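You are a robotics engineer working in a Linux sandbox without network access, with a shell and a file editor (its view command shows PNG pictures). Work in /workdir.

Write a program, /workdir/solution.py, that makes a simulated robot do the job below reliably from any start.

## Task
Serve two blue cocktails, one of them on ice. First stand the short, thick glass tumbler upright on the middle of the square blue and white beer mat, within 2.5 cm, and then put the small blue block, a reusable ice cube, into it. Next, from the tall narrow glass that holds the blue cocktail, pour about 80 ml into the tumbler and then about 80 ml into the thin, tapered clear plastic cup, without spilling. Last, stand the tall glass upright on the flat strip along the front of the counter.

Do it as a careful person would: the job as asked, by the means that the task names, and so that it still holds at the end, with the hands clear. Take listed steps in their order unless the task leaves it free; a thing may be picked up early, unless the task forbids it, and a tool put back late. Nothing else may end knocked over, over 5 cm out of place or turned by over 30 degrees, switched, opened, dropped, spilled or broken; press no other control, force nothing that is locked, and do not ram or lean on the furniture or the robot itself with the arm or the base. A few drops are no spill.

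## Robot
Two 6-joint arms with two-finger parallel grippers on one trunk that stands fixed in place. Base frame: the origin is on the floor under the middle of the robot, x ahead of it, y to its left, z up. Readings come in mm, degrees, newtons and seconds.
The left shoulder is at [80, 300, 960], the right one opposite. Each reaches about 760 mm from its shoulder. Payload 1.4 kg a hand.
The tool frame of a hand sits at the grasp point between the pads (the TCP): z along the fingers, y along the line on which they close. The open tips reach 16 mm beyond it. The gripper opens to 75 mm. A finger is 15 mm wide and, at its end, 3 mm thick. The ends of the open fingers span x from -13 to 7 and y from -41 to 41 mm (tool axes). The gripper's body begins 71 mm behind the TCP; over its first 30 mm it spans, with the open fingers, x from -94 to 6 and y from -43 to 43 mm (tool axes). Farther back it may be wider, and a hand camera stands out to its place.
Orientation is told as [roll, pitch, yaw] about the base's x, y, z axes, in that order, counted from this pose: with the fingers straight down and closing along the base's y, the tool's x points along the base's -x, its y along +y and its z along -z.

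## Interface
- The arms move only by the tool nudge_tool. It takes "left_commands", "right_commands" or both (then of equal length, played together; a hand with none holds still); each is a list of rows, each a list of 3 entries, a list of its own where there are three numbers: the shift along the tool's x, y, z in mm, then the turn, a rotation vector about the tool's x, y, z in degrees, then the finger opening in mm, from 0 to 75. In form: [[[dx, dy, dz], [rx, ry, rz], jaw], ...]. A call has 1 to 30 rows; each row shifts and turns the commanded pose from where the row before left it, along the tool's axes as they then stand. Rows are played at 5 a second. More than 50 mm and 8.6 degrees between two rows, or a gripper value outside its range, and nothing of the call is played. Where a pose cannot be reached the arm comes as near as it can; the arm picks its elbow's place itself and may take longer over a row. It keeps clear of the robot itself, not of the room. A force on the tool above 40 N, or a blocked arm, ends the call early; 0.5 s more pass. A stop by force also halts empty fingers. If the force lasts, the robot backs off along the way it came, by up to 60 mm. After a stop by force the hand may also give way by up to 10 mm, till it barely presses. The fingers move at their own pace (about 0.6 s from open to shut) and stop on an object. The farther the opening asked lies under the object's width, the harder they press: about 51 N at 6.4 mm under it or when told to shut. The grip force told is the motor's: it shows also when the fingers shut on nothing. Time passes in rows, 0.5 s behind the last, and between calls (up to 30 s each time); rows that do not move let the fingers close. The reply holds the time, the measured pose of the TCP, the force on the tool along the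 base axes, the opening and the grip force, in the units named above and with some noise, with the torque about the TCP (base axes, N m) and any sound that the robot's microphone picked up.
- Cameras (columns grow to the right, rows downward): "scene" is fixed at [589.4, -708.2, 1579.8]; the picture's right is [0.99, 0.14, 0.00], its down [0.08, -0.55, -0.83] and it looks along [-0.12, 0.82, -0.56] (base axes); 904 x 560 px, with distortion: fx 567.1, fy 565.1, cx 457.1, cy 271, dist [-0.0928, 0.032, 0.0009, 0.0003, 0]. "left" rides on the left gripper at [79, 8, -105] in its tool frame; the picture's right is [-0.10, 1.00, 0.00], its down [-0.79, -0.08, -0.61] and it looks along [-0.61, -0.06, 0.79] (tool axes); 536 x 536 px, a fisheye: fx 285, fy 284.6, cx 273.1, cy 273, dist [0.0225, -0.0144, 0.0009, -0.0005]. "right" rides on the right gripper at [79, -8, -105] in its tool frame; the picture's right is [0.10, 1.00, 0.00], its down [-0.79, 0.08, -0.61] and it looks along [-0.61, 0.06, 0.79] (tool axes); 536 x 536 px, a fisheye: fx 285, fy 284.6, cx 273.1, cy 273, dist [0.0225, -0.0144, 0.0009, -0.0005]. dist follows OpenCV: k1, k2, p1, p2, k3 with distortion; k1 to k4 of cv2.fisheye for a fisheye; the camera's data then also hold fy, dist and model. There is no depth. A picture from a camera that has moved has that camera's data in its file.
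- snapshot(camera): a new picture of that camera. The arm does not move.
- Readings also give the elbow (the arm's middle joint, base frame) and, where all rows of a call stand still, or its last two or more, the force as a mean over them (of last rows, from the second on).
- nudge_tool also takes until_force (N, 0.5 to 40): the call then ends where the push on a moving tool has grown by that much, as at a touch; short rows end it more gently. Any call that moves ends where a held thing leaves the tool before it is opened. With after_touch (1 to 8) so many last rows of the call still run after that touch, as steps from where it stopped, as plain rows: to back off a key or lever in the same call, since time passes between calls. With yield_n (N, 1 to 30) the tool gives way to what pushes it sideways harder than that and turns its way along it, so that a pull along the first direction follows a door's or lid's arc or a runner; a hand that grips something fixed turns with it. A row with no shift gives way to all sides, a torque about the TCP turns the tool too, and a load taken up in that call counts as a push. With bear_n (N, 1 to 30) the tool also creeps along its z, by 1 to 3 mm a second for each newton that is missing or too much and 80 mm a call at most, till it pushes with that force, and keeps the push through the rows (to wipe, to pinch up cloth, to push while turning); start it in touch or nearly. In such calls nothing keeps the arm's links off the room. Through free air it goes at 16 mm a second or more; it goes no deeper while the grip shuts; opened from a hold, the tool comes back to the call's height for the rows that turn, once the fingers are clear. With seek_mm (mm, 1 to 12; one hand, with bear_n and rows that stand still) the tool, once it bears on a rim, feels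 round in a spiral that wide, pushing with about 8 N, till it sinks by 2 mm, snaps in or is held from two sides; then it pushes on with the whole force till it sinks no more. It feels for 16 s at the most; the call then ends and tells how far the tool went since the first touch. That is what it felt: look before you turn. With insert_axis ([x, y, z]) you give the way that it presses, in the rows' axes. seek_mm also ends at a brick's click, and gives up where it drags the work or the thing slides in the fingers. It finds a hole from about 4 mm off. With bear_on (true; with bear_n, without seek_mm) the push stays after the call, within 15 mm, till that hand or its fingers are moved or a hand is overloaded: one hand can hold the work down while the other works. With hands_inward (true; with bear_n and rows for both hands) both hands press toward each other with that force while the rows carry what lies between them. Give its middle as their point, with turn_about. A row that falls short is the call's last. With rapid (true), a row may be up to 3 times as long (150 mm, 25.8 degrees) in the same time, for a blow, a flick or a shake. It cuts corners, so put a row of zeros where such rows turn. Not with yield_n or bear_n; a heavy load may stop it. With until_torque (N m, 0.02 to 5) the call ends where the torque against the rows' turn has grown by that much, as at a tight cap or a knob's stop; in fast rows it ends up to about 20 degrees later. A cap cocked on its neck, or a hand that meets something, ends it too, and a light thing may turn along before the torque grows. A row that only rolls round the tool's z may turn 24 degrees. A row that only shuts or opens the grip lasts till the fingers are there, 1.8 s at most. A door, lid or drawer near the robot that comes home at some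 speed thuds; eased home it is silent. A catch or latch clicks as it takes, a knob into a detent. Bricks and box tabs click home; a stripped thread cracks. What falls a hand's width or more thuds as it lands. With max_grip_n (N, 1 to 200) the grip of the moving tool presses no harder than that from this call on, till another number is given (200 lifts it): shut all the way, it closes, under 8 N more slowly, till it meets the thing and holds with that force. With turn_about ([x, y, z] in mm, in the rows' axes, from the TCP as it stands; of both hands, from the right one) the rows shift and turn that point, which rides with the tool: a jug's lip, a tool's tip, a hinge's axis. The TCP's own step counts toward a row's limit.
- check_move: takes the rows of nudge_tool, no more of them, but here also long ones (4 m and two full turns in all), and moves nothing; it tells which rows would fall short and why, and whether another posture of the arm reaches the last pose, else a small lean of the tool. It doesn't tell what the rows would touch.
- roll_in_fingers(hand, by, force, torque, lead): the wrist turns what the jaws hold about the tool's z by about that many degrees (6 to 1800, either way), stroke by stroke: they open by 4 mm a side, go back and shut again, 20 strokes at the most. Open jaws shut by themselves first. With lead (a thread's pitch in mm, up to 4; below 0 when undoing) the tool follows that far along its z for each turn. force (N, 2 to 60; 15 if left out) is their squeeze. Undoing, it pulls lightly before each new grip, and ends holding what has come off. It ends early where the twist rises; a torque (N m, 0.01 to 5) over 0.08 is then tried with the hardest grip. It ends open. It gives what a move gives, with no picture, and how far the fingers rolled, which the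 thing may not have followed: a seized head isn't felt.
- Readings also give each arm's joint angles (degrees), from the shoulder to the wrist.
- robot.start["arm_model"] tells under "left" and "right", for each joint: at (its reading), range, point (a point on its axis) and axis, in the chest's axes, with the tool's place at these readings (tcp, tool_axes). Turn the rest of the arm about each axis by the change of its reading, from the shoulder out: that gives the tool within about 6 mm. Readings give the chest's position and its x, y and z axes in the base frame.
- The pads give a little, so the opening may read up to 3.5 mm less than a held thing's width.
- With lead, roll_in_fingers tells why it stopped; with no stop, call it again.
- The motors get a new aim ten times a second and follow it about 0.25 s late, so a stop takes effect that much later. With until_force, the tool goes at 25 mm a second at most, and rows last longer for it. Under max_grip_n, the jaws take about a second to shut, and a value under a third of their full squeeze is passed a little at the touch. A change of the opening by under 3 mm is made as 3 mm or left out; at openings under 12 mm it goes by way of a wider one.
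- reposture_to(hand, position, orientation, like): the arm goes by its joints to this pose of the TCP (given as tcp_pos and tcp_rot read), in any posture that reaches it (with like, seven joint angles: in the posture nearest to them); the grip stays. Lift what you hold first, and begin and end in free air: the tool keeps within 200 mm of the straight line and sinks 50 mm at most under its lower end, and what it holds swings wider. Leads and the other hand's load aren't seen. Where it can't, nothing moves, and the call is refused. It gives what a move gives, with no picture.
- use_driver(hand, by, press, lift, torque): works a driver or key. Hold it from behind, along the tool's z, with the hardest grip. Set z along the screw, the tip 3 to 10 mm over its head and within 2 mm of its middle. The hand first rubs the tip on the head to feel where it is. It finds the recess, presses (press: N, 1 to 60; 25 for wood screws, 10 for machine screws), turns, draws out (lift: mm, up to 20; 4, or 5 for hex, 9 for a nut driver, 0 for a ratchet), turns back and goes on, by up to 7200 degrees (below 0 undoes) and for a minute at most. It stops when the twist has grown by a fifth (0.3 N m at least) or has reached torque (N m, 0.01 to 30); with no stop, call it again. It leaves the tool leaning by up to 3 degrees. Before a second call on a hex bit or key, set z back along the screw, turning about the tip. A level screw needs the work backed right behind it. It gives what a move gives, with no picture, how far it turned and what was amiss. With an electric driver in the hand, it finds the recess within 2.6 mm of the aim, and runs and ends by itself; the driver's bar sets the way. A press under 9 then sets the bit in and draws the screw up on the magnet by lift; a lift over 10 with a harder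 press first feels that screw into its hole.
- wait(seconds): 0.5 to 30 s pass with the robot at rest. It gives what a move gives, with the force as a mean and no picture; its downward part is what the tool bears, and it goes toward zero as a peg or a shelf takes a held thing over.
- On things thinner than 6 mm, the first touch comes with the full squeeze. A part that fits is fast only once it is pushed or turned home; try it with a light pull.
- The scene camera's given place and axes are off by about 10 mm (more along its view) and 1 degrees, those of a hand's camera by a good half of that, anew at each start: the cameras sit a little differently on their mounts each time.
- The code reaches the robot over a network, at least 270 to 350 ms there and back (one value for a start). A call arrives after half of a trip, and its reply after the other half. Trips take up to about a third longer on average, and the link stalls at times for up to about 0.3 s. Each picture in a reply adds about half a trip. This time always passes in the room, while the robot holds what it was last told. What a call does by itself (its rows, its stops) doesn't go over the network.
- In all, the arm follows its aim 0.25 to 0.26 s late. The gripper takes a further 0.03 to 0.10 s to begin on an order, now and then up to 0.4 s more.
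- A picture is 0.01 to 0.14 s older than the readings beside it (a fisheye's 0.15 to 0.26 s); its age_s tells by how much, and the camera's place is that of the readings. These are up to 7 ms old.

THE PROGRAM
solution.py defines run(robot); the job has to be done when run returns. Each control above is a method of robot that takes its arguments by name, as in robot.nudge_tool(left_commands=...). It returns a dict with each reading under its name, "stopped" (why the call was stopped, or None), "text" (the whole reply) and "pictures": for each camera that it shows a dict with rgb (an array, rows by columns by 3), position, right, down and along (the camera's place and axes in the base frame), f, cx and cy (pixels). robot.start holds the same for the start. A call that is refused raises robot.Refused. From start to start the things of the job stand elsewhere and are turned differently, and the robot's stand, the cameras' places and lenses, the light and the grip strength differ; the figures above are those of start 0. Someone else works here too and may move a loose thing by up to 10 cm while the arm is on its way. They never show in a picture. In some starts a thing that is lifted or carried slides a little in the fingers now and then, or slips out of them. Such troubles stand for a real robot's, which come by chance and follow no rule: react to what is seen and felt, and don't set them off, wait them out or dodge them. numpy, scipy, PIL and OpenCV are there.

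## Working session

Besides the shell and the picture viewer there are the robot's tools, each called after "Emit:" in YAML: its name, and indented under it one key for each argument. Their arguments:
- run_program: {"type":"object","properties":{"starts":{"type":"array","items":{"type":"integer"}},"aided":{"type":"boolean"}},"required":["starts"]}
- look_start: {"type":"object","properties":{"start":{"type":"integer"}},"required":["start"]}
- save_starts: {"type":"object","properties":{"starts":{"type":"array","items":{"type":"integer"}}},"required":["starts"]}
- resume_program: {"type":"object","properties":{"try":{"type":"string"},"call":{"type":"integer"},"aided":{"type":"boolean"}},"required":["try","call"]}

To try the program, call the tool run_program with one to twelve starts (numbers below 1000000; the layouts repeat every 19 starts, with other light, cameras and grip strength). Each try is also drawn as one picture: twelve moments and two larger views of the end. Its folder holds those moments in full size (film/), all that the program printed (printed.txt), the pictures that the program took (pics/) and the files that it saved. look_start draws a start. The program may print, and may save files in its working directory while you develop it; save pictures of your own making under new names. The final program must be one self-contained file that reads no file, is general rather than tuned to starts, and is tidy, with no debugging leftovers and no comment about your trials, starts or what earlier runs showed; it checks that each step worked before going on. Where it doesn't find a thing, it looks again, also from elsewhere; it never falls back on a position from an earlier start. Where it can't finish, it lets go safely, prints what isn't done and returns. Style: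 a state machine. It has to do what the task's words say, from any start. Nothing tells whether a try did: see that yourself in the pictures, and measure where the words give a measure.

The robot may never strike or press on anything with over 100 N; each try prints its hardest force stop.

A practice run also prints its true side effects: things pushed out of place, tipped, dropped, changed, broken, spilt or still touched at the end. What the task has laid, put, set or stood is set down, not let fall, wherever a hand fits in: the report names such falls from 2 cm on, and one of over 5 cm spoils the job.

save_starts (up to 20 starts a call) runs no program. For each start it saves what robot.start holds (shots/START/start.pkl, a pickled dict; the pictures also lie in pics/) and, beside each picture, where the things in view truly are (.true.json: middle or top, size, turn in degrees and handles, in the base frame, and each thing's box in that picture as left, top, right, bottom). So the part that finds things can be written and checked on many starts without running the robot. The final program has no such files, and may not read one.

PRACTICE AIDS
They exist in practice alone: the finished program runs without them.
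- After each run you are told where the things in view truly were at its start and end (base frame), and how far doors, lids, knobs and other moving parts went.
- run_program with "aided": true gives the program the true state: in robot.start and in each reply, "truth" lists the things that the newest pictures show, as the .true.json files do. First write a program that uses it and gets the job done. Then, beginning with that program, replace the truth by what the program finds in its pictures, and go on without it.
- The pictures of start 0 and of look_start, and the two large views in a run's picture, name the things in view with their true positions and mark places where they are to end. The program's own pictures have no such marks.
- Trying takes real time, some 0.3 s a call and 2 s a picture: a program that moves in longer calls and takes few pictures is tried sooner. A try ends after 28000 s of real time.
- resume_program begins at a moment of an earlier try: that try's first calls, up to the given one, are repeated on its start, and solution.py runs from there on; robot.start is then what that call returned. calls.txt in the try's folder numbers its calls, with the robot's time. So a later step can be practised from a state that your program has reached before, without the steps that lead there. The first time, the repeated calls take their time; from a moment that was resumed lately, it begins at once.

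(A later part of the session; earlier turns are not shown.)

View /tmp/a.png

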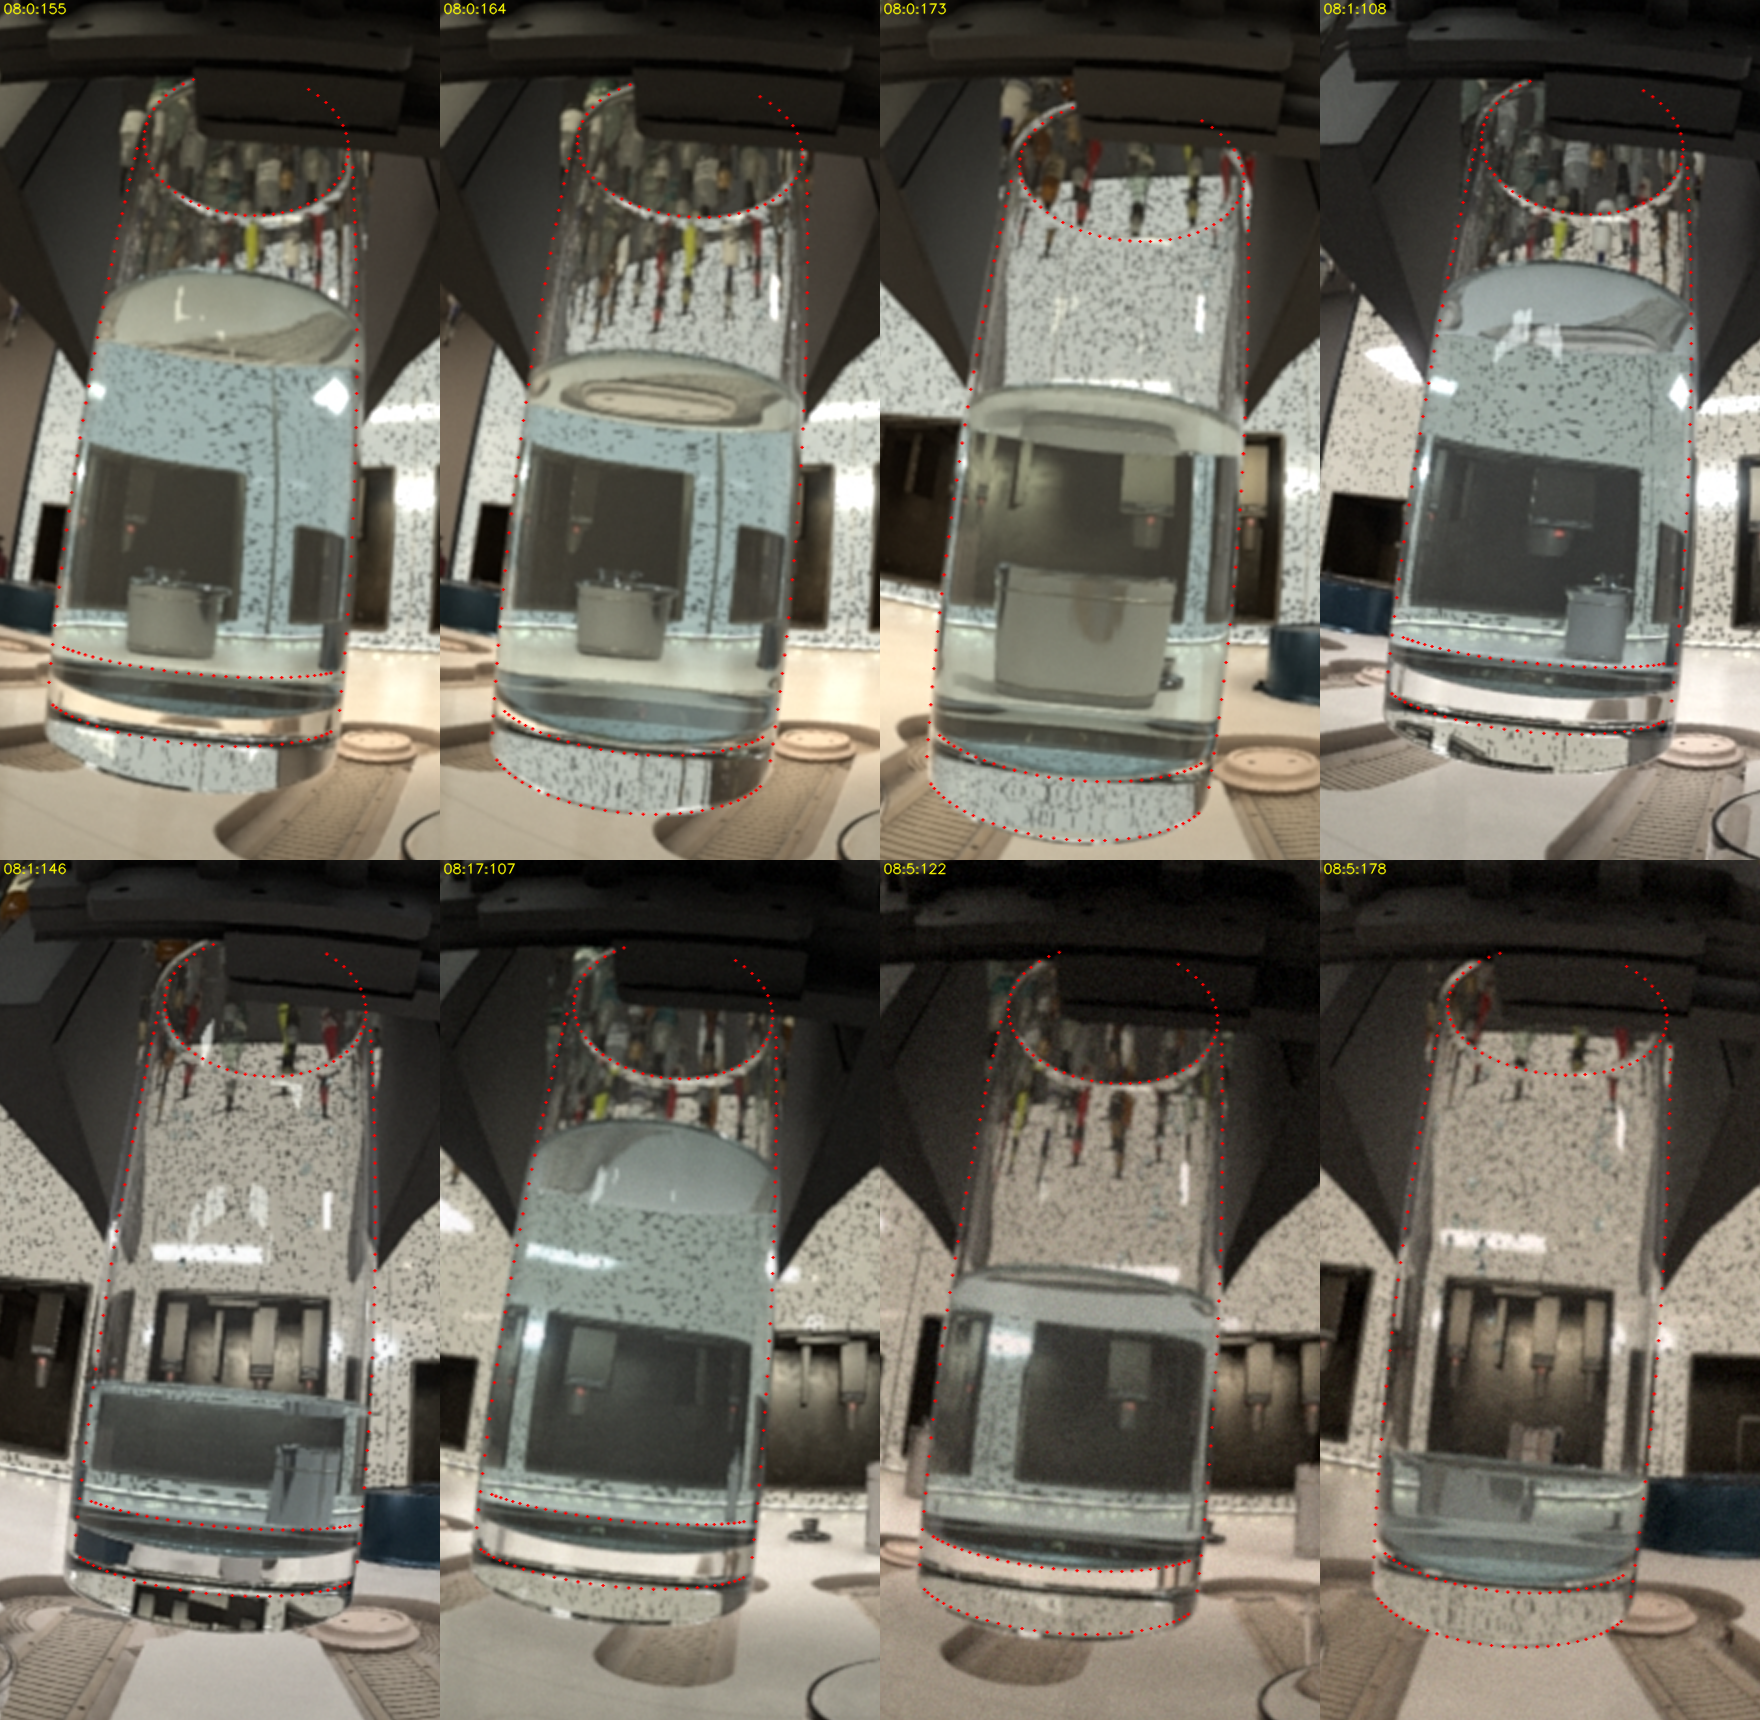

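```bash
cd /workdir/dev && cat > tunwrap.py <<'E'
from util import *
m=module(); D=pickle.load(open('/tmp/gdata.pkl','rb')); ims=[]
for d in D:
    if not d['load']: continue
    v=m.View(d['pic']); v.position,v.axes=d['mount']; L=m.Load(*d['load'])
    eye=(v.position-L.foot)@L.axes; out=m.unit(eye*[1,1,0]); side=np.cross(m.UP,out)
    a,z=np.meshgrid(np.arange(-42,42,.4),np.arange(165,-28,-.4))
    P=a[...,None]*side+z[...,None]*m.UP
    px=v.project(m.posed(P.reshape(-1,3),L.foot,L.axes)).reshape(*a.shape,2).astype(np.float32)
    lg=np.log(cv2.GaussianBlur(v.rgb,(0,0),1.0)+8); t=(lg[...,1]+lg[...,2])/2-lg[...,0]
    t-=np.median(t[v.usable>0])
    im=np.clip(cv2.remap(t,px,None,cv2.INTER_CUBIC)*400+80,0,255).astype(np.uint8)
    ims.append(label(cv2.cvtColor(im,cv2.COLOR_GRAY2RGB),d['name']))
save([ims[i] for i in (0,1,2,3,4,5,8,9,10,11,13,15,17,19,22,25)],8)
E
python tunwrap.py
```

```text
(no output)
```

View /tmp/a.png

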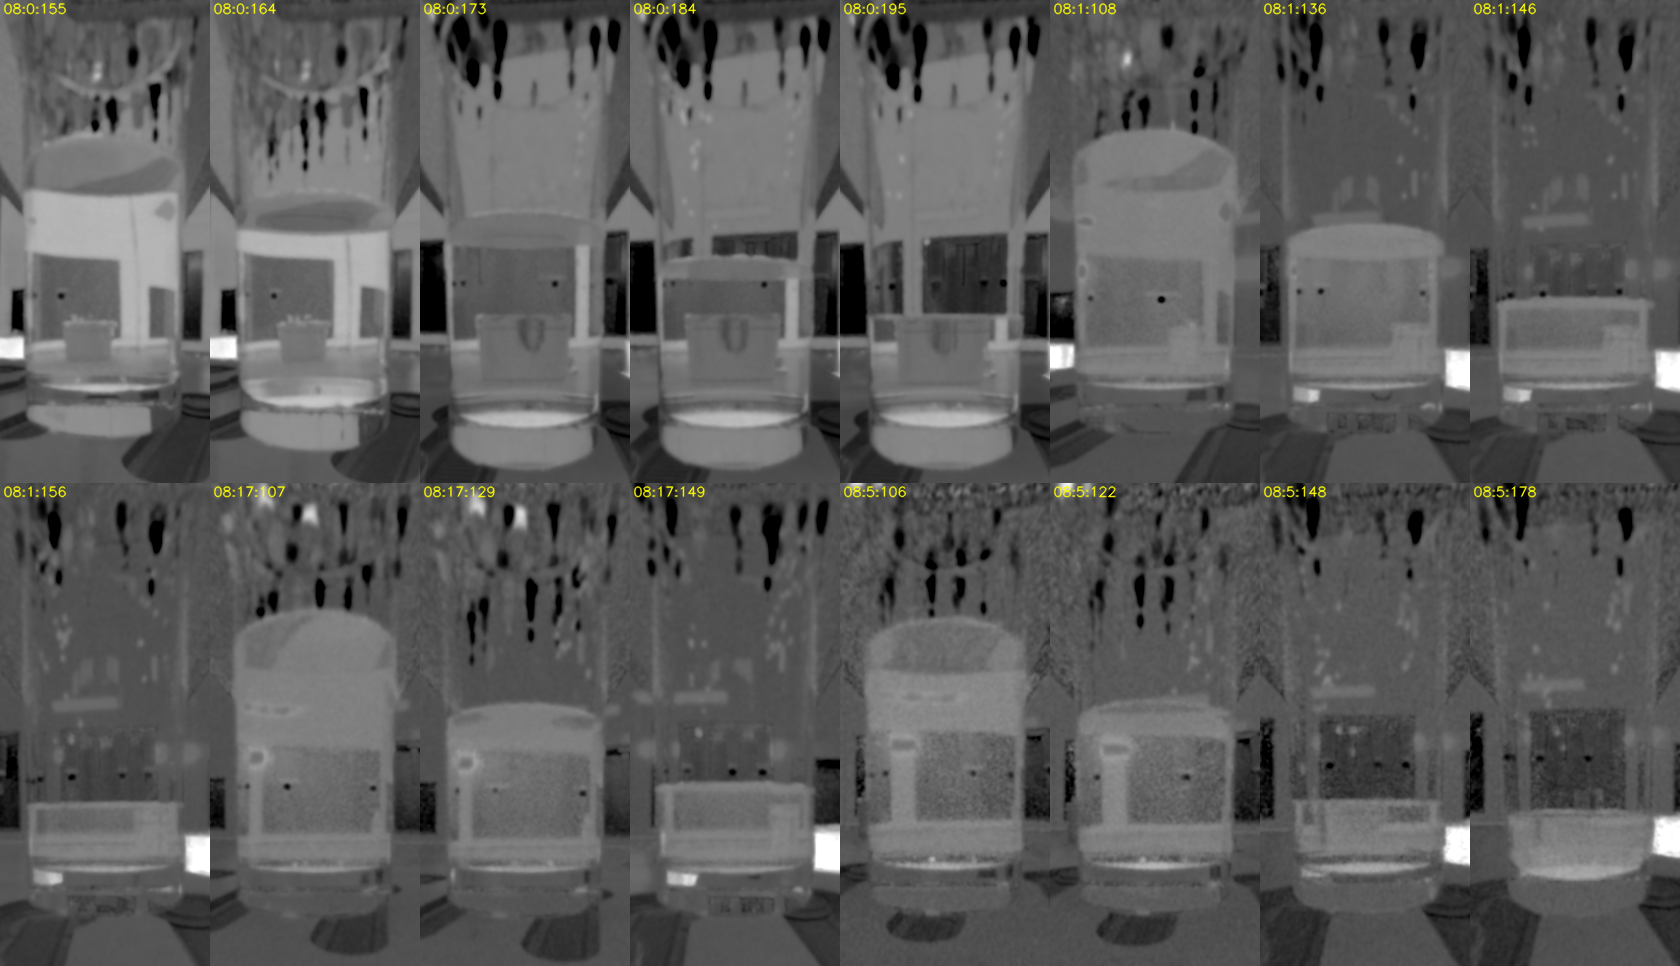

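```bash
cd /workdir && cat > src/i_level.py <<'E'


# ---------------------------------------------------------------- the tall glass in the fingers

GLASS_FLOOR = 12.0   # the thickness of its bottom
BORE = 29.0          # its mean inner radius


def volume_at(level):
    return np.pi * BORE ** 2 * (level - GLASS_FLOOR) / 1000


def brimming_tilt(volume):
    """The tilt at which the tall glass just holds a volume (ml)."""
    tilts, chords = np.linspace(89, 0, 357), np.linspace(-0.995, 0.995, 200)
    depths = GLASS.height - GLASS_FLOOR - BORE * (1 - chords) * np.tan(np.radians(tilts))[:, None]
    volumes = np.maximum(depths, 0) @ np.sqrt(1 - chords ** 2) * 0.02 * BORE ** 2 / 1000
    return float(np.interp(volume, volumes, tilts))


def wall(angles, heights):
    """Points on the outside of the tall glass, which widens a little towards its rim."""
    angles, heights = np.broadcast_arrays(np.asarray(angles, float), np.asarray(heights, float))
    return np.interp(heights, [0, GLASS.height], [30.0, GLASS.radius])[..., None] * heading(angles) + heights[..., None] * UP


class CloseUp:
    """A view, posed in tool axes, of the tall glass in or between the fingers."""

    def __init__(self, view):
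        self.view = view
        logs = np.log(cv2.GaussianBlur(view.rgb, (0, 0), 0.7) + 12)
        self.tint = cv2.GaussianBlur(logs @ np.float32([-1, 0.5, 0.5]), (0, 0), 0.8)
        across_, down = (cv2.Sobel(logs, -1, *order, scale=1 / 8) for order in ((1, 0), (0, 1)))
        xx, xy, yy = (cv2.GaussianBlur((a * b).mean(2), (0, 0), 1.2)
                      for a, b in ((across_, across_), (across_, down), (down, down)))
        self.grain = np.array([xx - yy, 2 * xy]) / (xx + yy + 0.03 ** 2)

    def follow(self, curves):
        """For curves given as rows of points: how well an edge runs along them, and how much bluer one side is."""
        pixels = self.view.project(curves.astype(np.float32))
        normals = across(np.gradient(pixels, axis=-2))
        x, y = np.moveaxis(normals, -1, 0)
        edges = sample(self.grain[0], pixels) * (x * x - y * y) + sample(self.grain[1], pixels) * 2 * x * y
        steps = sample(self.tint, pixels + 2.5 * normals) - sample(self.tint, pixels - 2.5 * normals)
        return edges.mean(-1), np.clip(steps / 0.15, -1, 1).mean(-1)

    def locate(self, load, play, random):
        """The load as the picture shows it, and how well. `play` is how far it may be off: see `ways`."""
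        eye = (self.view.position - load.foot) @ load.axes
        facing, half = bearing(eye), np.degrees(np.arccos(GLASS.ring / np.hypot(eye[0], eye[1])))
        curves = posed(np.array([
            wall(facing + np.linspace(-55, 55, 28), GLASS_FLOOR), wall(facing + np.linspace(-60, 60, 28), 0),
            GLASS.ring * heading(facing + np.linspace(50, 300, 28)) + (GLASS.height - 0.5) * UP,
            *(wall(facing + side * half, np.linspace(3, 140, 28)) for side in (-1, 1))]).reshape(-1, 3), load.foot, load.axes)
        closing, upright = np.eye(3)[1], load.axes[:, 2]
        ways = np.array([upright, np.cross(closing, upright), closing])   # three shifts; turns about the last two
        mean, spread = np.zeros(5), np.diag(play ** 2)
        for count in (4000, 2000, 1000, 600, 600, 600, 600):
            guesses = random.multivariate_normal(mean, spread, count)
            shifts, turns = guesses[:, :3] @ ways, Rotation.from_rotvec(guesses[:, 3:] @ ways[1:], degrees=True).as_matrix()
            edges, steps = self.follow(posed(curves, shifts, turns).reshape(count, 5, -1, 3))
            scores = edges @ [0.15, 0.15, 0.3, 0.2, 0.2] + 0.3 * steps[:, 0]
            best = np.argsort(0.01 * np.sum((guesses / play) ** 2, 1) - scores)[:40]
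            mean, spread = guesses[best].mean(0), 1.5 * np.cov(guesses[best].T) + np.diag((play / 60) ** 2)
        k = best[0]
        self.last = guesses[k], edges[k], steps[k]
        return load._replace(foot=turns[k] @ load.foot + shifts[k], axes=turns[k] @ load.axes), float(scores[k])

    def level_scores(self, load, up, levels):
        """How well the near and the far edge of the cocktail's surface show for each level."""
        eye, up = (self.view.position - load.foot) @ load.axes, up @ load.axes
        angles = bearing(eye) + np.linspace(-55, 55, 32)
        near = GLASS.ring * heading(angles)
        rays = near - eye * [1, 1, 0]
        distances, inward = np.linalg.norm(rays, axis=1), -heading(angles)
        sideways = (unit(rays) - dot(unit(rays), inward)[:, None] * inward) / 1.35   # refracted
        bent = sideways + np.sqrt(1 - dot(sideways, sideways))[:, None] * inward
        chords = 2 * BORE * dot(bent, inward)
        far, shrink = near + chords[:, None] * bent, 1 / (1 + chords / (1.35 * distances))
        scores = []
        for tilts in zip(*combinations(*[(-2.4, -1.2, 0, 1.2, 2.4)] * 2)):
            normal = turn([*tilts, 0]) @ up
            front, back = (levels[:, None] - points @ normal / normal[2] for points in (near, far))
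            curves = wall(angles, np.stack([front, eye[2] + (back - eye[2]) * shrink], 1))
            edges, steps = self.follow(posed(curves.reshape(-1, 3), load.foot, load.axes).reshape(curves.shape))
            scores.append(edges @ [0.6, 0.4] - steps @ [0.4, 0.1] - 0.008 * np.sum(np.square(tilts)))
        return np.max(scores, 0)
E
cd dev && cat > tpose.py <<'E'
from util import *
from scipy.signal import find_peaks
m=module(); D=pickle.load(open('/tmp/gdata.pkl','rb')); rng=np.random.default_rng(0); ims=[]
pat=sys.argv[1] if len(sys.argv)>1 else ''
for d in D:
    if not d['load'] or not d['name'].startswith(pat): continue
    v=m.View(d['pic']); v.position,v.axes=d['mount']; L=m.Load(*d['load']); c=m.CloseUp(v)
    t0=time.time(); play=np.array([9,4,1.5,1.5,6.]); L2,sc=c.locate(L,play,rng); a=c.last; c.locate(L,play,rng)
    lv=np.arange(20,135,.25); S=c.level_scores(L2,m.UP@d['pose'][1],lv); pk=find_peaks(S,distance=14)[0]; pk=pk[np.argsort(-S[pk])][:3]
    print(d['name'],a[0].round(1),'%.2f'%sc,a[1],'%.2f'%a[2][0],'d%.1f'%np.abs(a[0]-c.last[0]).max(),'|',' '.join('%.1f:%.2f'%(lv[k],S[k]) for k in pk),'V %.0f was %.0f'%(m.volume_at(lv[pk[0]]),d['vol']),'%.1fs'%(time.time()-t0))
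    im=big(v,2); b=m.bearing((v.position-L2.foot)@L2.axes)
    for z in(0,12,lv[pk[0]]): dots(im,v.project(m.posed(m.wall(b+np.linspace(-70,70,20),z),L2.foot,L2.axes)))
    dots(im,v.project(m.posed(m.wall(np.linspace(0,360,40),150),L2.foot,L2.axes)))
    ims.append(label(im[40:900,330:770][::-1,::-1].copy(),d['name']))
pickle.dump(ims,open('/tmp/ims.pkl','wb'))
E
python tpose.py
```

```text
08:0:155 [-0.5  2.6  0.4  1.1 -3.1] 0.69 [0.57 0.53 0.54 0.58 0.59] 0.42 d0.2 | 94.5:0.52 28.2:0.33 24.8:0.26 V 218 was 219 0.3s
08:0:164 [-3.5  0.8  0.2  0.6 -4.3] 0.69 [0.77 0.63 0.5  0.66 0.61] 0.25 d0.3 | 80.0:0.63 20.5:0.52 72.5:0.37 V 180 was 139 0.3s
08:0:173 [-4.4  5.   0.2  0.1  0.2] 0.63 [ 0.61 -0.08  0.42  0.78  0.66] 0.44 d5.2 | 75.2:0.77 31.8:0.29 24.2:0.23 V 167 was 156 0.3s
08:0:184 [-9.2  1.2 -0.2  0.4 -1.6] 0.64 [0.6  0.53 0.45 0.76 0.7 ] 0.12 d0.4 | 20.8:0.72 65.0:0.66 72.2:0.66 V 23 was 119 0.3s
08:0:195 [-4.2  5.   0.3  0.2  0.4] 0.60 [ 0.65 -0.07  0.4   0.82  0.59] 0.37 d5.4 | 42.0:0.69 68.2:0.35 29.2:0.29 V 79 was 72 0.3s
08:1:108 [ 7.7  2.4  0.3 -0.1  2.4] 0.66 [0.68 0.77 0.56 0.72 0.77] -0.08 d0.0 | 87.0:0.51 74.0:0.28 132.8:0.26 V 198 was 221 0.3s
08:1:118 [ 4.4  1.4 -0.4  0.7  1. ] 0.62 [0.67 0.12 0.48 0.71 0.73] 0.23 d0.3 | 75.0:0.59 70.5:0.39 60.5:0.38 V 166 was 181 0.3s
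08:1:130 [ 8.1  3.2 -0.6  0.5  1.7] 0.64 [0.68 0.74 0.49 0.69 0.72] -0.00 d0.3 | 56.8:0.71 132.2:0.33 46.8:0.21 V 118 was 143 0.3s
08:1:136 [ 7.6  2.1 -0.1  0.1  3.5] 0.59 [0.53 0.72 0.36 0.76 0.74] -0.04 d0.3 | 56.8:0.59 133.8:0.19 66.2:0.13 V 118 was 143 0.3s
08:1:146 [ 4.2 -1.   0.8 -0.7  3.2] 0.63 [0.8  0.16 0.37 0.66 0.71] 0.35 d0.1 | 36.8:0.62 133.5:0.16 61.8:0.09 V 65 was 83 0.3s
08:1:156 [ 4.2 -0.9  0.7 -0.5  3.1] 0.64 [0.8  0.2  0.34 0.65 0.75] 0.35 d0.2 | 31.0:0.66 132.8:0.21 61.2:0.14 V 50 was 65 0.3s
08:17:107 [12.5  5.8  0.8 -0.3  4.8] 0.68 [0.53 0.81 0.5  0.73 0.58] 0.24 d0.3 | 84.0:0.43 128.2:0.33 50.8:0.32 V 190 was 224 0.3s
08:17:117 [7.7 3.6 0.2 0.3 2. ] 0.64 [0.69 0.72 0.52 0.71 0.64] 0.00 d0.1 | 77.2:0.36 55.2:0.35 129.5:0.28 V 172 was 195 0.3s
08:17:129 [ 7.5  3.5 -0.   0.3  2. ] 0.65 [0.73 0.74 0.5  0.77 0.66] -0.01 d0.1 | 58.2:0.67 53.8:0.42 132.5:0.29 V 122 was 146 0.3s
08:17:139 [ 6.9  5.   0.7 -0.1  2.8] 0.58 [0.6  0.8  0.37 0.71 0.73] -0.09 d0.1 | 59.2:0.58 68.8:0.22 20.5:0.19 V 125 was 145 0.3s
08:17:149 [ 6.9  5.3  0.8 -0.2  2.4] 0.58 [0.59 0.81 0.34 0.72 0.73] -0.08 d0.3 | 34.8:0.66 67.0:0.17 134.2:0.13 V 60 was 82 0.3s
08:17:159 [ 7.2  6.   0.3 -0.5  1.8] 0.59 [0.57 0.83 0.38 0.68 0.71] -0.03 d0.1 | 27.2:0.63 65.8:0.19 115.5:0.10 V 40 was 63 0.3s
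08:5:106 [ 9.4  5.4  0.8 -0.6  2. ] 0.64 [0.78 0.82 0.55 0.69 0.67] -0.11 d0.1 | 60.0:0.47 86.8:0.44 72.8:0.35 V 127 was 220 0.3s
08:5:114 [ 9.4  6.   1.  -0.7  1.9] 0.62 [0.78 0.81 0.55 0.61 0.62] -0.10 d0.1 | 76.8:0.52 59.8:0.45 50.8:0.33 V 171 was 194 0.3s
08:5:122 [ 6.4  4.8  1.3 -0.  -0.7] 0.64 [0.63 0.06 0.57 0.65 0.55] 0.42 d0.6 | 62.8:0.73 20.5:0.65 53.2:0.34 V 134 was 151 0.3s
08:5:131 [15.7  9.1  1.1 -0.1  4.9] 0.73 [0.7  0.78 0.53 0.65 0.59] 0.33 d1.2 | 48.2:0.75 56.2:0.31 130.5:0.30 V 96 was 140 0.3s
08:5:138 [ 5.8  6.8 -0.2 -0.1 -0.4] 0.63 [0.66 0.2  0.33 0.76 0.69] 0.37 d0.3 | 22.5:0.35 59.8:0.31 68.0:0.23 V 28 was 140 0.3s
08:5:148 [ 6.5 -3.6  0.7  0.6  3.2] 0.62 [0.67 0.39 0.3  0.47 0.68] 0.48 d5.5 | 30.2:0.44 21.0:0.30 66.0:0.12 V 48 was 70 0.3s
08:5:158 [4.4 0.9 1.2 0.5 6.7] 0.59 [0.65 0.35 0.13 0.6  0.71] 0.45 d8.6 | 31.8:0.49 21.8:0.26 67.5:0.19 V 52 was 70 0.3s
08:5:169 [ 6.1  2.4  1.1 -1.3 -0.3] 0.59 [ 0.59 -0.11  0.32  0.64  0.71] 0.49 d0.3 | 30.2:0.56 20.2:0.26 68.8:0.20 V 48 was 68 0.3s
08:5:178 [ 9.9  8.   0.5 -1.  -2.5] 0.55 [0.42 0.58 0.25 0.78 0.78] 0.04 d0.2 | 22.0:0.57 70.0:0.21 60.0:0.14 V 26 was 63 0.3s
```

```bash
cd /workdir && sed -i 's/+ 0.3 \* steps\[:, 0\]/- 0.3 * steps[:, 0]/; s/- steps @ \[0.4, 0.1\]/+ steps @ [0.4, 0.1]/' src/i_level.py && cd dev && python tpose.py
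```

```text
08:0:155 [ 3.   1.4  0.4  0.  -0. ] 0.85 [0.87 0.44 0.53 0.68 0.64] -0.78 d0.1 | 90.5:0.64 26.5:0.48 74.0:0.29 V 207 was 219 0.3s
08:0:164 [-1.3  1.2  0.4 -0.2 -2.4] 0.84 [0.79 0.27 0.53 0.67 0.6 ] -0.89 d0.0 | 78.2:0.71 67.5:0.54 31.2:0.43 V 175 was 139 0.3s
08:0:173 [-7.6  1.8 -0.1  0.6 -0.9] 0.81 [0.68 0.42 0.48 0.76 0.63] -0.74 d0.1 | 77.5:0.61 37.2:0.34 46.8:0.21 V 173 was 156 0.3s
08:0:184 [-7.6  1.7 -0.1  0.5 -0.9] 0.80 [0.68 0.41 0.46 0.78 0.58] -0.74 d0.2 | 64.0:0.70 37.0:0.37 71.2:0.26 V 137 was 119 0.3s
08:0:195 [-7.5  1.8 -0.   0.5 -0.7] 0.78 [0.66 0.36 0.43 0.78 0.58] -0.74 d0.1 | 46.2:0.92 36.2:0.33 25.8:0.18 V 90 was 72 0.3s
08:1:108 [ 3.  -0.9  0.1  0.   0.8] 0.83 [0.88 0.36 0.54 0.74 0.77] -0.60 d0.1 | 90.5:0.71 24.2:0.42 20.8:0.31 V 207 was 221 0.3s
08:1:118 [ 3.2  0.  -0.5  0.3  0.4] 0.81 [0.88 0.46 0.51 0.59 0.75] -0.62 d0.1 | 76.8:0.80 62.0:0.45 22.2:0.45 V 171 was 181 0.3s
08:1:130 [ 2.5  2.  -0.6  0.2  1.7] 0.82 [0.87 0.53 0.46 0.68 0.75] -0.62 d0.1 | 62.8:0.84 22.8:0.45 71.8:0.24 V 134 was 143 0.3s
08:1:136 [ 6.3  5.5 -0.3 -0.3  0.8] 0.74 [0.9  0.74 0.33 0.73 0.74] -0.35 d0.1 | 60.5:0.81 67.2:0.15 29.5:0.14 V 128 was 143 0.4s
08:1:146 [ 6.6  4.6 -0.3 -0.3  1.2] 0.74 [0.9  0.68 0.36 0.76 0.72] -0.32 d0.1 | 36.8:0.90 64.5:0.22 112.5:0.11 V 65 was 83 0.4s
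08:1:156 [ 6.6  4.8 -0.3 -0.3  1. ] 0.74 [0.9  0.72 0.36 0.77 0.69] -0.33 d0.1 | 30.0:1.01 64.0:0.21 134.5:0.20 V 48 was 65 0.4s
08:17:107 [2.  2.9 0.2 0.2 1.7] 0.81 [0.92 0.51 0.53 0.7  0.6 ] -0.60 d0.1 | 94.0:0.62 22.8:0.57 62.0:0.33 V 217 was 224 0.4s
08:17:117 [2.1 3.  0.2 0.1 1.9] 0.81 [0.9  0.53 0.5  0.71 0.63] -0.58 d0.1 | 83.2:0.60 22.0:0.58 62.0:0.33 V 188 was 195 0.4s
08:17:129 [ 2.3  2.4 -0.  -0.   1.4] 0.82 [0.87 0.53 0.5  0.74 0.65] -0.60 d0.2 | 64.2:0.81 21.0:0.57 59.0:0.48 V 138 was 146 0.4s
08:17:139 [ 6.   6.5  0.3 -0.7  1.1] 0.71 [0.84 0.71 0.37 0.7  0.73] -0.26 d0.2 | 61.8:0.81 21.5:0.42 70.5:0.29 V 131 was 145 0.4s
08:17:149 [ 5.9  5.6  0.7 -0.1  1.5] 0.71 [0.83 0.72 0.34 0.7  0.74] -0.29 d0.2 | 37.8:0.89 20.2:0.42 68.2:0.23 V 68 was 82 0.4s
08:17:159 [ 6.   6.8  0.3 -0.7  0.1] 0.71 [0.84 0.78 0.37 0.7  0.72] -0.26 d0.2 | 29.8:0.98 67.5:0.24 117.5:0.15 V 47 was 63 0.4s
08:5:106 [ 4.4  2.1  0.4 -0.2 -0. ] 0.83 [0.89 0.45 0.53 0.66 0.62] -0.73 d0.1 | 25.8:0.75 90.2:0.63 64.8:0.45 V 36 was 220 0.4s
08:5:114 [ 4.6  1.9  0.4 -0.2 -0.3] 0.82 [0.9  0.44 0.53 0.63 0.55] -0.74 d0.3 | 81.0:0.80 25.2:0.77 66.0:0.57 V 182 was 194 0.4s
08:5:122 [ 4.5  2.1  0.5 -0.2 -0.2] 0.82 [0.9  0.42 0.57 0.61 0.59] -0.71 d0.1 | 64.5:0.78 24.2:0.77 54.5:0.24 V 139 was 151 0.4s
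08:5:131 [ 4.5  2.3  1.  -0.3 -0.1] 0.82 [0.92 0.4  0.57 0.57 0.62] -0.69 d0.1 | 60.5:0.87 24.2:0.78 20.8:0.45 V 128 was 140 0.4s
08:5:138 [ 4.1  2.7 -0.2  0.2  1.4] 0.70 [0.75 0.42 0.32 0.71 0.67] -0.52 d0.3 | 60.5:0.64 26.5:0.27 71.8:0.25 V 128 was 140 0.4s
08:5:148 [ 3.9  2.  -0.3  0.  -1.9] 0.74 [0.74 0.52 0.29 0.73 0.73] -0.58 d0.1 | 34.2:0.90 25.0:0.27 20.8:0.20 V 59 was 70 0.4s
08:5:158 [ 3.7  2.5 -0.5  0.4 -2.3] 0.73 [0.72 0.46 0.28 0.77 0.69] -0.59 d0.1 | 34.5:0.96 24.0:0.30 70.8:0.22 V 59 was 70 0.4s
08:5:169 [ 3.7  2.6 -0.5  0.4 -2.1] 0.72 [0.74 0.49 0.25 0.74 0.7 ] -0.56 d0.1 | 33.5:0.93 24.2:0.27 71.0:0.22 V 57 was 68 0.4s
08:5:178 [ 2.1  3.  -0.2  0.2 -5.6] 0.73 [0.69 0.28 0.24 0.72 0.7 ] -0.76 d0.2 | 29.8:0.80 76.2:0.23 24.8:0.20 V 47 was 63 0.4s
```

```bash
cd /workdir/dev && cat > tprof.py <<'E'
from util import *
m=module(); D=pickle.load(open('/tmp/gdata.pkl','rb')); rng=np.random.default_rng(0); ims=[]
for d in D:
    if not d['load'] or d['name'] not in sys.argv[1:]: continue
    v=m.View(d['pic']); v.position,v.axes=d['mount']; L=m.Load(*d['load']); c=m.CloseUp(v)
    L2,sc=c.locate(L,np.array([9,4,1.5,1.5,6.]),rng); b=m.bearing((v.position-L2.foot)@L2.axes)
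    a,z=np.meshgrid(np.arange(-80,80,.3),np.arange(24,-8,-.1))
    px=v.project(m.posed(m.wall(b+a,z).reshape(-1,3),L2.foot,L2.axes)).reshape(*a.shape,2).astype(np.float32)
    im=np.clip(cv2.remap(v.rgb,px,None,cv2.INTER_CUBIC)*1.3,0,255).astype(np.uint8)
    for zz in(0,12): im[int((24-zz)*10),::8]=(255,0,0); im[int((24-zz)*10),1::8]=(255,0,0)
    ims.append(label(im,d['name']))
save(ims,3)
E
python tprof.py 08:0:155 08:0:164 08:0:173 08:1:108 08:1:130 08:1:136 08:17:107 08:17:149 08:5:106 08:5:138 08:5:148 08:5:178
```

```text
(no output)
```

View /tmp/a.png

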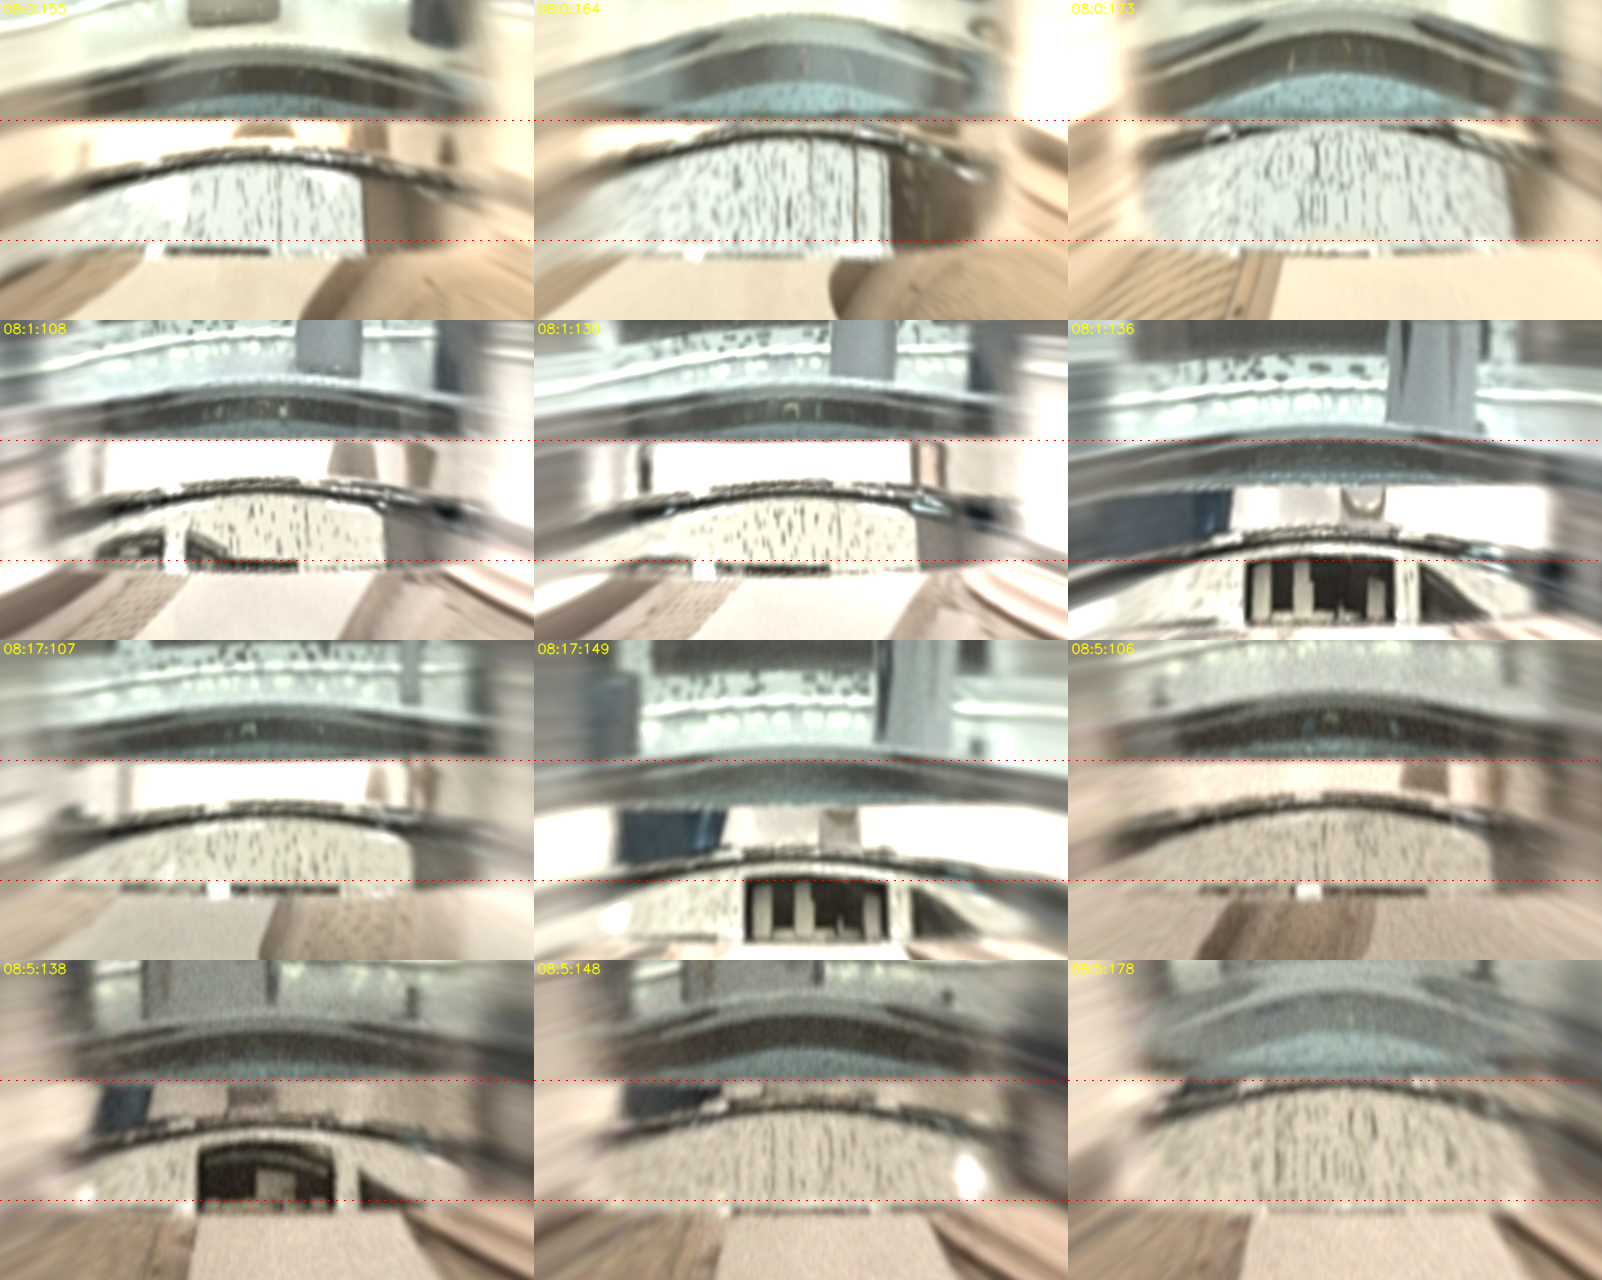

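```bash
cd /workdir && python - <<'E'
s=open('src/i_level.py').read()
i=s.index('class CloseUp:')
s=s[:i].replace("GLASS_FLOOR = 12.0 ","GLASS_FLOOR = 13.0 ")+'''def disc_edges(eye, height, index, normal=UP):
    """Where the near and the far edge of a disc in the tall glass show on its wall, through matter of some index."""
    span, radius = np.radians(np.linspace(-55, 55, 28)), GLASS.ring
    away, level = np.hypot(eye[..., :1], eye[..., 1:2]), eye[..., 2:]
    distances = np.sqrt(away ** 2 + radius ** 2 - 2 * away * radius * np.cos(span))
    bend = np.arcsin(away * np.sin(span) / distances / index)
    angles = bearing(eye)[..., None] + np.degrees(span)
    near, far = (height - BORE * heading(a) @ normal / normal[2] for a in (angles, angles + 180 - 2 * np.degrees(bend)))
    return wall(angles, near), wall(angles, level + (far - level) / (1 + 2 * BORE * np.cos(bend) / index / distances))


def glass_curves(eye):
    """The edges of the tall glass's floor and foot, its rim and its sides, as seen from many places."""
    facing, half = bearing(eye)[:, None], np.degrees(np.arccos(GLASS.ring / np.hypot(eye[:, :1], eye[:, 1:2])))
    return np.stack([*disc_edges(eye, GLASS_FLOOR, 1.35), *disc_edges(eye, 0.0, 1.5),
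                     GLASS.ring * heading(facing + np.linspace(50, 300, 28)) + (GLASS.height - 0.5) * UP,
                     *(wall(facing + side * half, np.linspace(3, 140, 28)) for side in (-1, 1))], 1)


class CloseUp:
    """A view, posed in tool axes, of the tall glass in or between the fingers."""

    def __init__(self, view):
        self.view = view
        logs = np.log(cv2.GaussianBlur(view.rgb, (0, 0), 0.7) + 12)
        self.tint = cv2.GaussianBlur(logs @ np.float32([-1, 0.5, 0.5]), (0, 0), 0.8)
        right, down = (cv2.Sobel(logs, -1, *order, scale=1 / 8) for order in ((1, 0), (0, 1)))
        xx, xy, yy = (cv2.GaussianBlur((a * b).mean(2), (0, 0), 1.2) for a, b in ((right, right), (right, down), (down, down)))
        self.grain = np.array([xx - yy, 2 * xy]) / (xx + yy + 0.03 ** 2)

    def follow(self, curves, foot, axes):
        """For curves on the glass: how well an edge runs along each, and how much bluer it is below than above."""
        pixels = self.view.project(posed(curves, foot, axes).astype(np.float32))
        normals = across(np.gradient(pixels, axis=-2))
        x, y = np.moveaxis(normals, -1, 0)
        edges = sample(self.grain[0], pixels) * (x * x - y * y) + sample(self.grain[1], pixels) * 2 * x * y
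        steps = sample(self.tint, pixels + 2.5 * normals) - sample(self.tint, pixels - 2.5 * normals)
        return edges.mean(-1), np.clip(steps / 0.15, -1, 1).mean(-1)

    def locate(self, load, play, random):
        """The load as the picture shows it, and how well. `play` is how far it may be off: see `ways`."""
        closing, upright = np.eye(3)[1], load.axes[:, 2]
        ways = np.array([upright, np.cross(closing, upright), closing])   # three shifts; turns about the last two
        mean, spread = np.zeros(5), np.diag(play ** 2)
        for count in (3000, 1500, 800, 500, 500, 500, 500):
            guesses = random.multivariate_normal(mean, spread, count)
            turns = Rotation.from_rotvec(guesses[:, 3:] @ ways[1:], degrees=True).as_matrix()
            feet, axes = turns @ load.foot + guesses[:, :3] @ ways, turns @ load.axes
            eyes = np.einsum("ni,nij->nj", self.view.position - feet, axes)
            edges, steps = self.follow(glass_curves(eyes), feet[:, None], axes[:, None])
            scores = edges @ [0.12, 0.1, 0.13, 0.1, 0.25, 0.15, 0.15] - 0.3 * steps[:, 0]
            best = np.argsort(0.01 * np.sum((guesses / play) ** 2, 1) - scores)[:40]
            mean, spread = guesses[best].mean(0), 1.5 * np.cov(guesses[best].T) + np.diag((play / 60) ** 2)
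        k = best[0]
        self.last = guesses[k], edges[k], steps[k]
        return load._replace(foot=feet[k], axes=axes[k]), float(scores[k])

    def level_scores(self, load, up, levels):
        """How well the edges of the cocktail's surface show for each level."""
        eye, up, scores = (self.view.position - load.foot) @ load.axes, up @ load.axes, []
        for tilts in zip(*combinations(*[(-2.4, -1.2, 0, 1.2, 2.4)] * 2)):
            curves = np.stack(disc_edges(eye, levels[:, None], 1.35, turn([*tilts, 0]) @ up), 1)
            edges, steps = self.follow(curves, load.foot, load.axes)
            scores.append(edges @ [0.6, 0.4] + steps @ [0.4, 0.1] - 0.008 * np.sum(np.square(tilts)))
        return np.max(scores, 0)
'''
open('src/i_level.py','w').write(s)
E
cd dev; sed -i 's/for z in(0,12,/for z in(0,13,/' tpose.py; python tpose.py
```

```text
08:0:155 [ 2.1  1.5  0.3  0.3 -0.3] 0.89 [0.87 0.89 0.53 0.77 0.53 0.66 0.61] -0.78 d0.2 | 91.5:0.62 27.5:0.45 20.5:0.43 V 207 was 219 0.8s
08:0:164 [-1.9  0.7  0.2 -0.  -2.7] 0.92 [0.79 0.86 0.54 0.77 0.51 0.68 0.61] -0.92 d0.1 | 78.8:0.71 68.0:0.53 32.0:0.43 V 174 was 139 0.8s
08:0:173 [-8.5  1.6 -0.2  0.6 -1.5] 0.85 [0.68 0.82 0.53 0.59 0.47 0.76 0.67] -0.76 d0.1 | 78.5:0.60 20.2:0.52 38.2:0.34 V 173 was 156 0.7s
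08:0:184 [-8.5  1.7 -0.2  0.5 -1.3] 0.85 [0.68 0.83 0.53 0.62 0.46 0.77 0.67] -0.75 d0.1 | 65.0:0.69 20.2:0.53 38.2:0.37 V 137 was 119 0.8s
08:0:195 [-8.4  1.7  0.   0.6 -1.3] 0.83 [0.67 0.82 0.51 0.63 0.43 0.77 0.58] -0.75 d0.1 | 47.8:0.90 37.2:0.32 22.8:0.27 V 92 was 72 0.7s
08:1:108 [ 2.3 -1.2  0.1  0.2  0.4] 0.90 [0.9  0.93 0.52 0.85 0.53 0.77 0.8 ] -0.60 d0.0 | 91.0:0.70 25.0:0.41 21.5:0.32 V 206 was 221 0.6s
08:1:118 [ 1.5  2.5 -0.2  0.1  1.1] 0.86 [0.88 0.94 0.51 0.83 0.49 0.65 0.7 ] -0.63 d0.1 | 79.2:0.84 23.8:0.46 64.2:0.45 V 175 was 181 0.7s
08:1:130 [ 1.6  2.3 -0.4  0.1  1. ] 0.87 [0.9  0.94 0.55 0.83 0.47 0.69 0.72] -0.63 d0.1 | 64.0:0.84 20.2:0.50 23.8:0.47 V 135 was 143 0.7s
08:1:136 [ 2.1 -0.2 -0.1  0.4  0.9] 0.77 [0.85 0.86 0.56 0.76 0.35 0.75 0.76] -0.40 d0.1 | 63.0:0.81 22.0:0.42 71.8:0.11 V 132 was 143 0.6s
08:1:146 [ 2.  -0.3  0.5 -0.1  1.1] 0.76 [0.81 0.88 0.67 0.8  0.35 0.74 0.73] -0.35 d0.1 | 40.8:0.85 20.2:0.43 67.5:0.15 V 73 was 83 0.6s
08:1:156 [ 2.1 -0.4  0.4 -0.2  0.9] 0.76 [0.8  0.89 0.67 0.82 0.36 0.73 0.69] -0.35 d0.1 | 34.2:0.98 20.2:0.43 133.8:0.14 V 56 was 65 0.6s
08:17:107 [1.2 2.6 0.2 0.2 1.3] 0.87 [0.93 0.95 0.51 0.87 0.52 0.68 0.64] -0.60 d0.0 | 94.5:0.63 23.8:0.57 63.0:0.34 V 215 was 224 0.6s
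08:17:117 [1.3 3.3 0.3 0.2 1.1] 0.85 [0.92 0.95 0.53 0.81 0.49 0.67 0.61] -0.59 d0.1 | 84.2:0.60 22.8:0.57 63.0:0.34 V 188 was 195 0.7s
08:17:129 [1.5 2.4 0.1 0.  0.9] 0.85 [0.9  0.93 0.52 0.79 0.49 0.73 0.6 ] -0.60 d0.1 | 65.2:0.81 21.8:0.57 60.0:0.47 V 138 was 146 0.6s
08:17:139 [ 1.8 -0.3 -0.1  0.4  1.3] 0.72 [0.82 0.84 0.59 0.78 0.38 0.66 0.64] -0.32 d0.1 | 64.2:0.80 26.0:0.33 72.2:0.23 V 135 was 145 0.6s
08:17:149 [1.7 0.7 0.  0.5 1.3] 0.70 [0.84 0.81 0.53 0.76 0.3  0.68 0.66] -0.33 d0.1 | 41.5:0.84 24.8:0.37 21.0:0.23 V 75 was 82 0.7s
08:17:159 [1.8 0.7 0.  0.4 1.2] 0.70 [0.83 0.81 0.57 0.78 0.29 0.61 0.68] -0.35 d0.1 | 34.0:0.96 23.5:0.39 69.5:0.18 V 55 was 63 0.7s
08:5:106 [ 3.7  1.4  0.2 -0.1 -0.1] 0.88 [0.89 0.87 0.48 0.84 0.52 0.68 0.59] -0.73 d0.1 | 26.8:0.73 90.5:0.63 65.5:0.43 V 36 was 220 0.7s
08:5:114 [ 3.7  1.3  0.2 -0.1 -0.2] 0.87 [0.89 0.86 0.47 0.83 0.52 0.64 0.54] -0.73 d0.1 | 81.5:0.80 26.2:0.75 66.8:0.56 V 181 was 194 0.8s
08:5:122 [ 3.7  1.6  0.2 -0.2 -0.4] 0.87 [0.88 0.87 0.49 0.77 0.56 0.63 0.58] -0.72 d0.1 | 65.2:0.77 25.2:0.74 21.8:0.43 V 138 was 151 0.7s
08:5:131 [ 3.6  2.1  0.7 -0.4 -0.3] 0.86 [0.91 0.88 0.47 0.79 0.54 0.6  0.62] -0.70 d0.1 | 61.5:0.88 25.2:0.77 21.8:0.44 V 128 was 140 0.7s
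08:5:138 [ 3.2  2.8 -0.3  0.1  0.7] 0.74 [0.76 0.78 0.52 0.64 0.31 0.71 0.67] -0.52 d0.1 | 61.5:0.64 27.5:0.29 72.8:0.24 V 128 was 140 0.6s
08:5:148 [ 3.1  1.6 -0.1 -0.1 -2.4] 0.76 [0.75 0.62 0.63 0.64 0.29 0.68 0.74] -0.59 d0.1 | 35.0:0.90 25.8:0.27 21.8:0.19 V 58 was 70 0.7s
08:5:158 [ 3.   2.1 -0.6  0.4 -2.4] 0.76 [0.74 0.6  0.6  0.66 0.26 0.75 0.72] -0.60 d0.0 | 35.2:0.95 25.0:0.28 71.2:0.21 V 59 was 70 0.7s
08:5:169 [ 3.   2.2 -0.4  0.2 -2.4] 0.75 [0.76 0.64 0.61 0.67 0.25 0.71 0.71] -0.57 d0.1 | 34.2:0.93 25.5:0.27 71.8:0.20 V 56 was 68 0.6s
08:5:178 [ 1.4  2.6 -0.4  0.1 -6. ] 0.74 [0.7  0.34 0.46 0.55 0.24 0.72 0.73] -0.77 d0.1 | 30.8:0.80 20.2:0.30 76.8:0.23 V 47 was 63 0.6s
```

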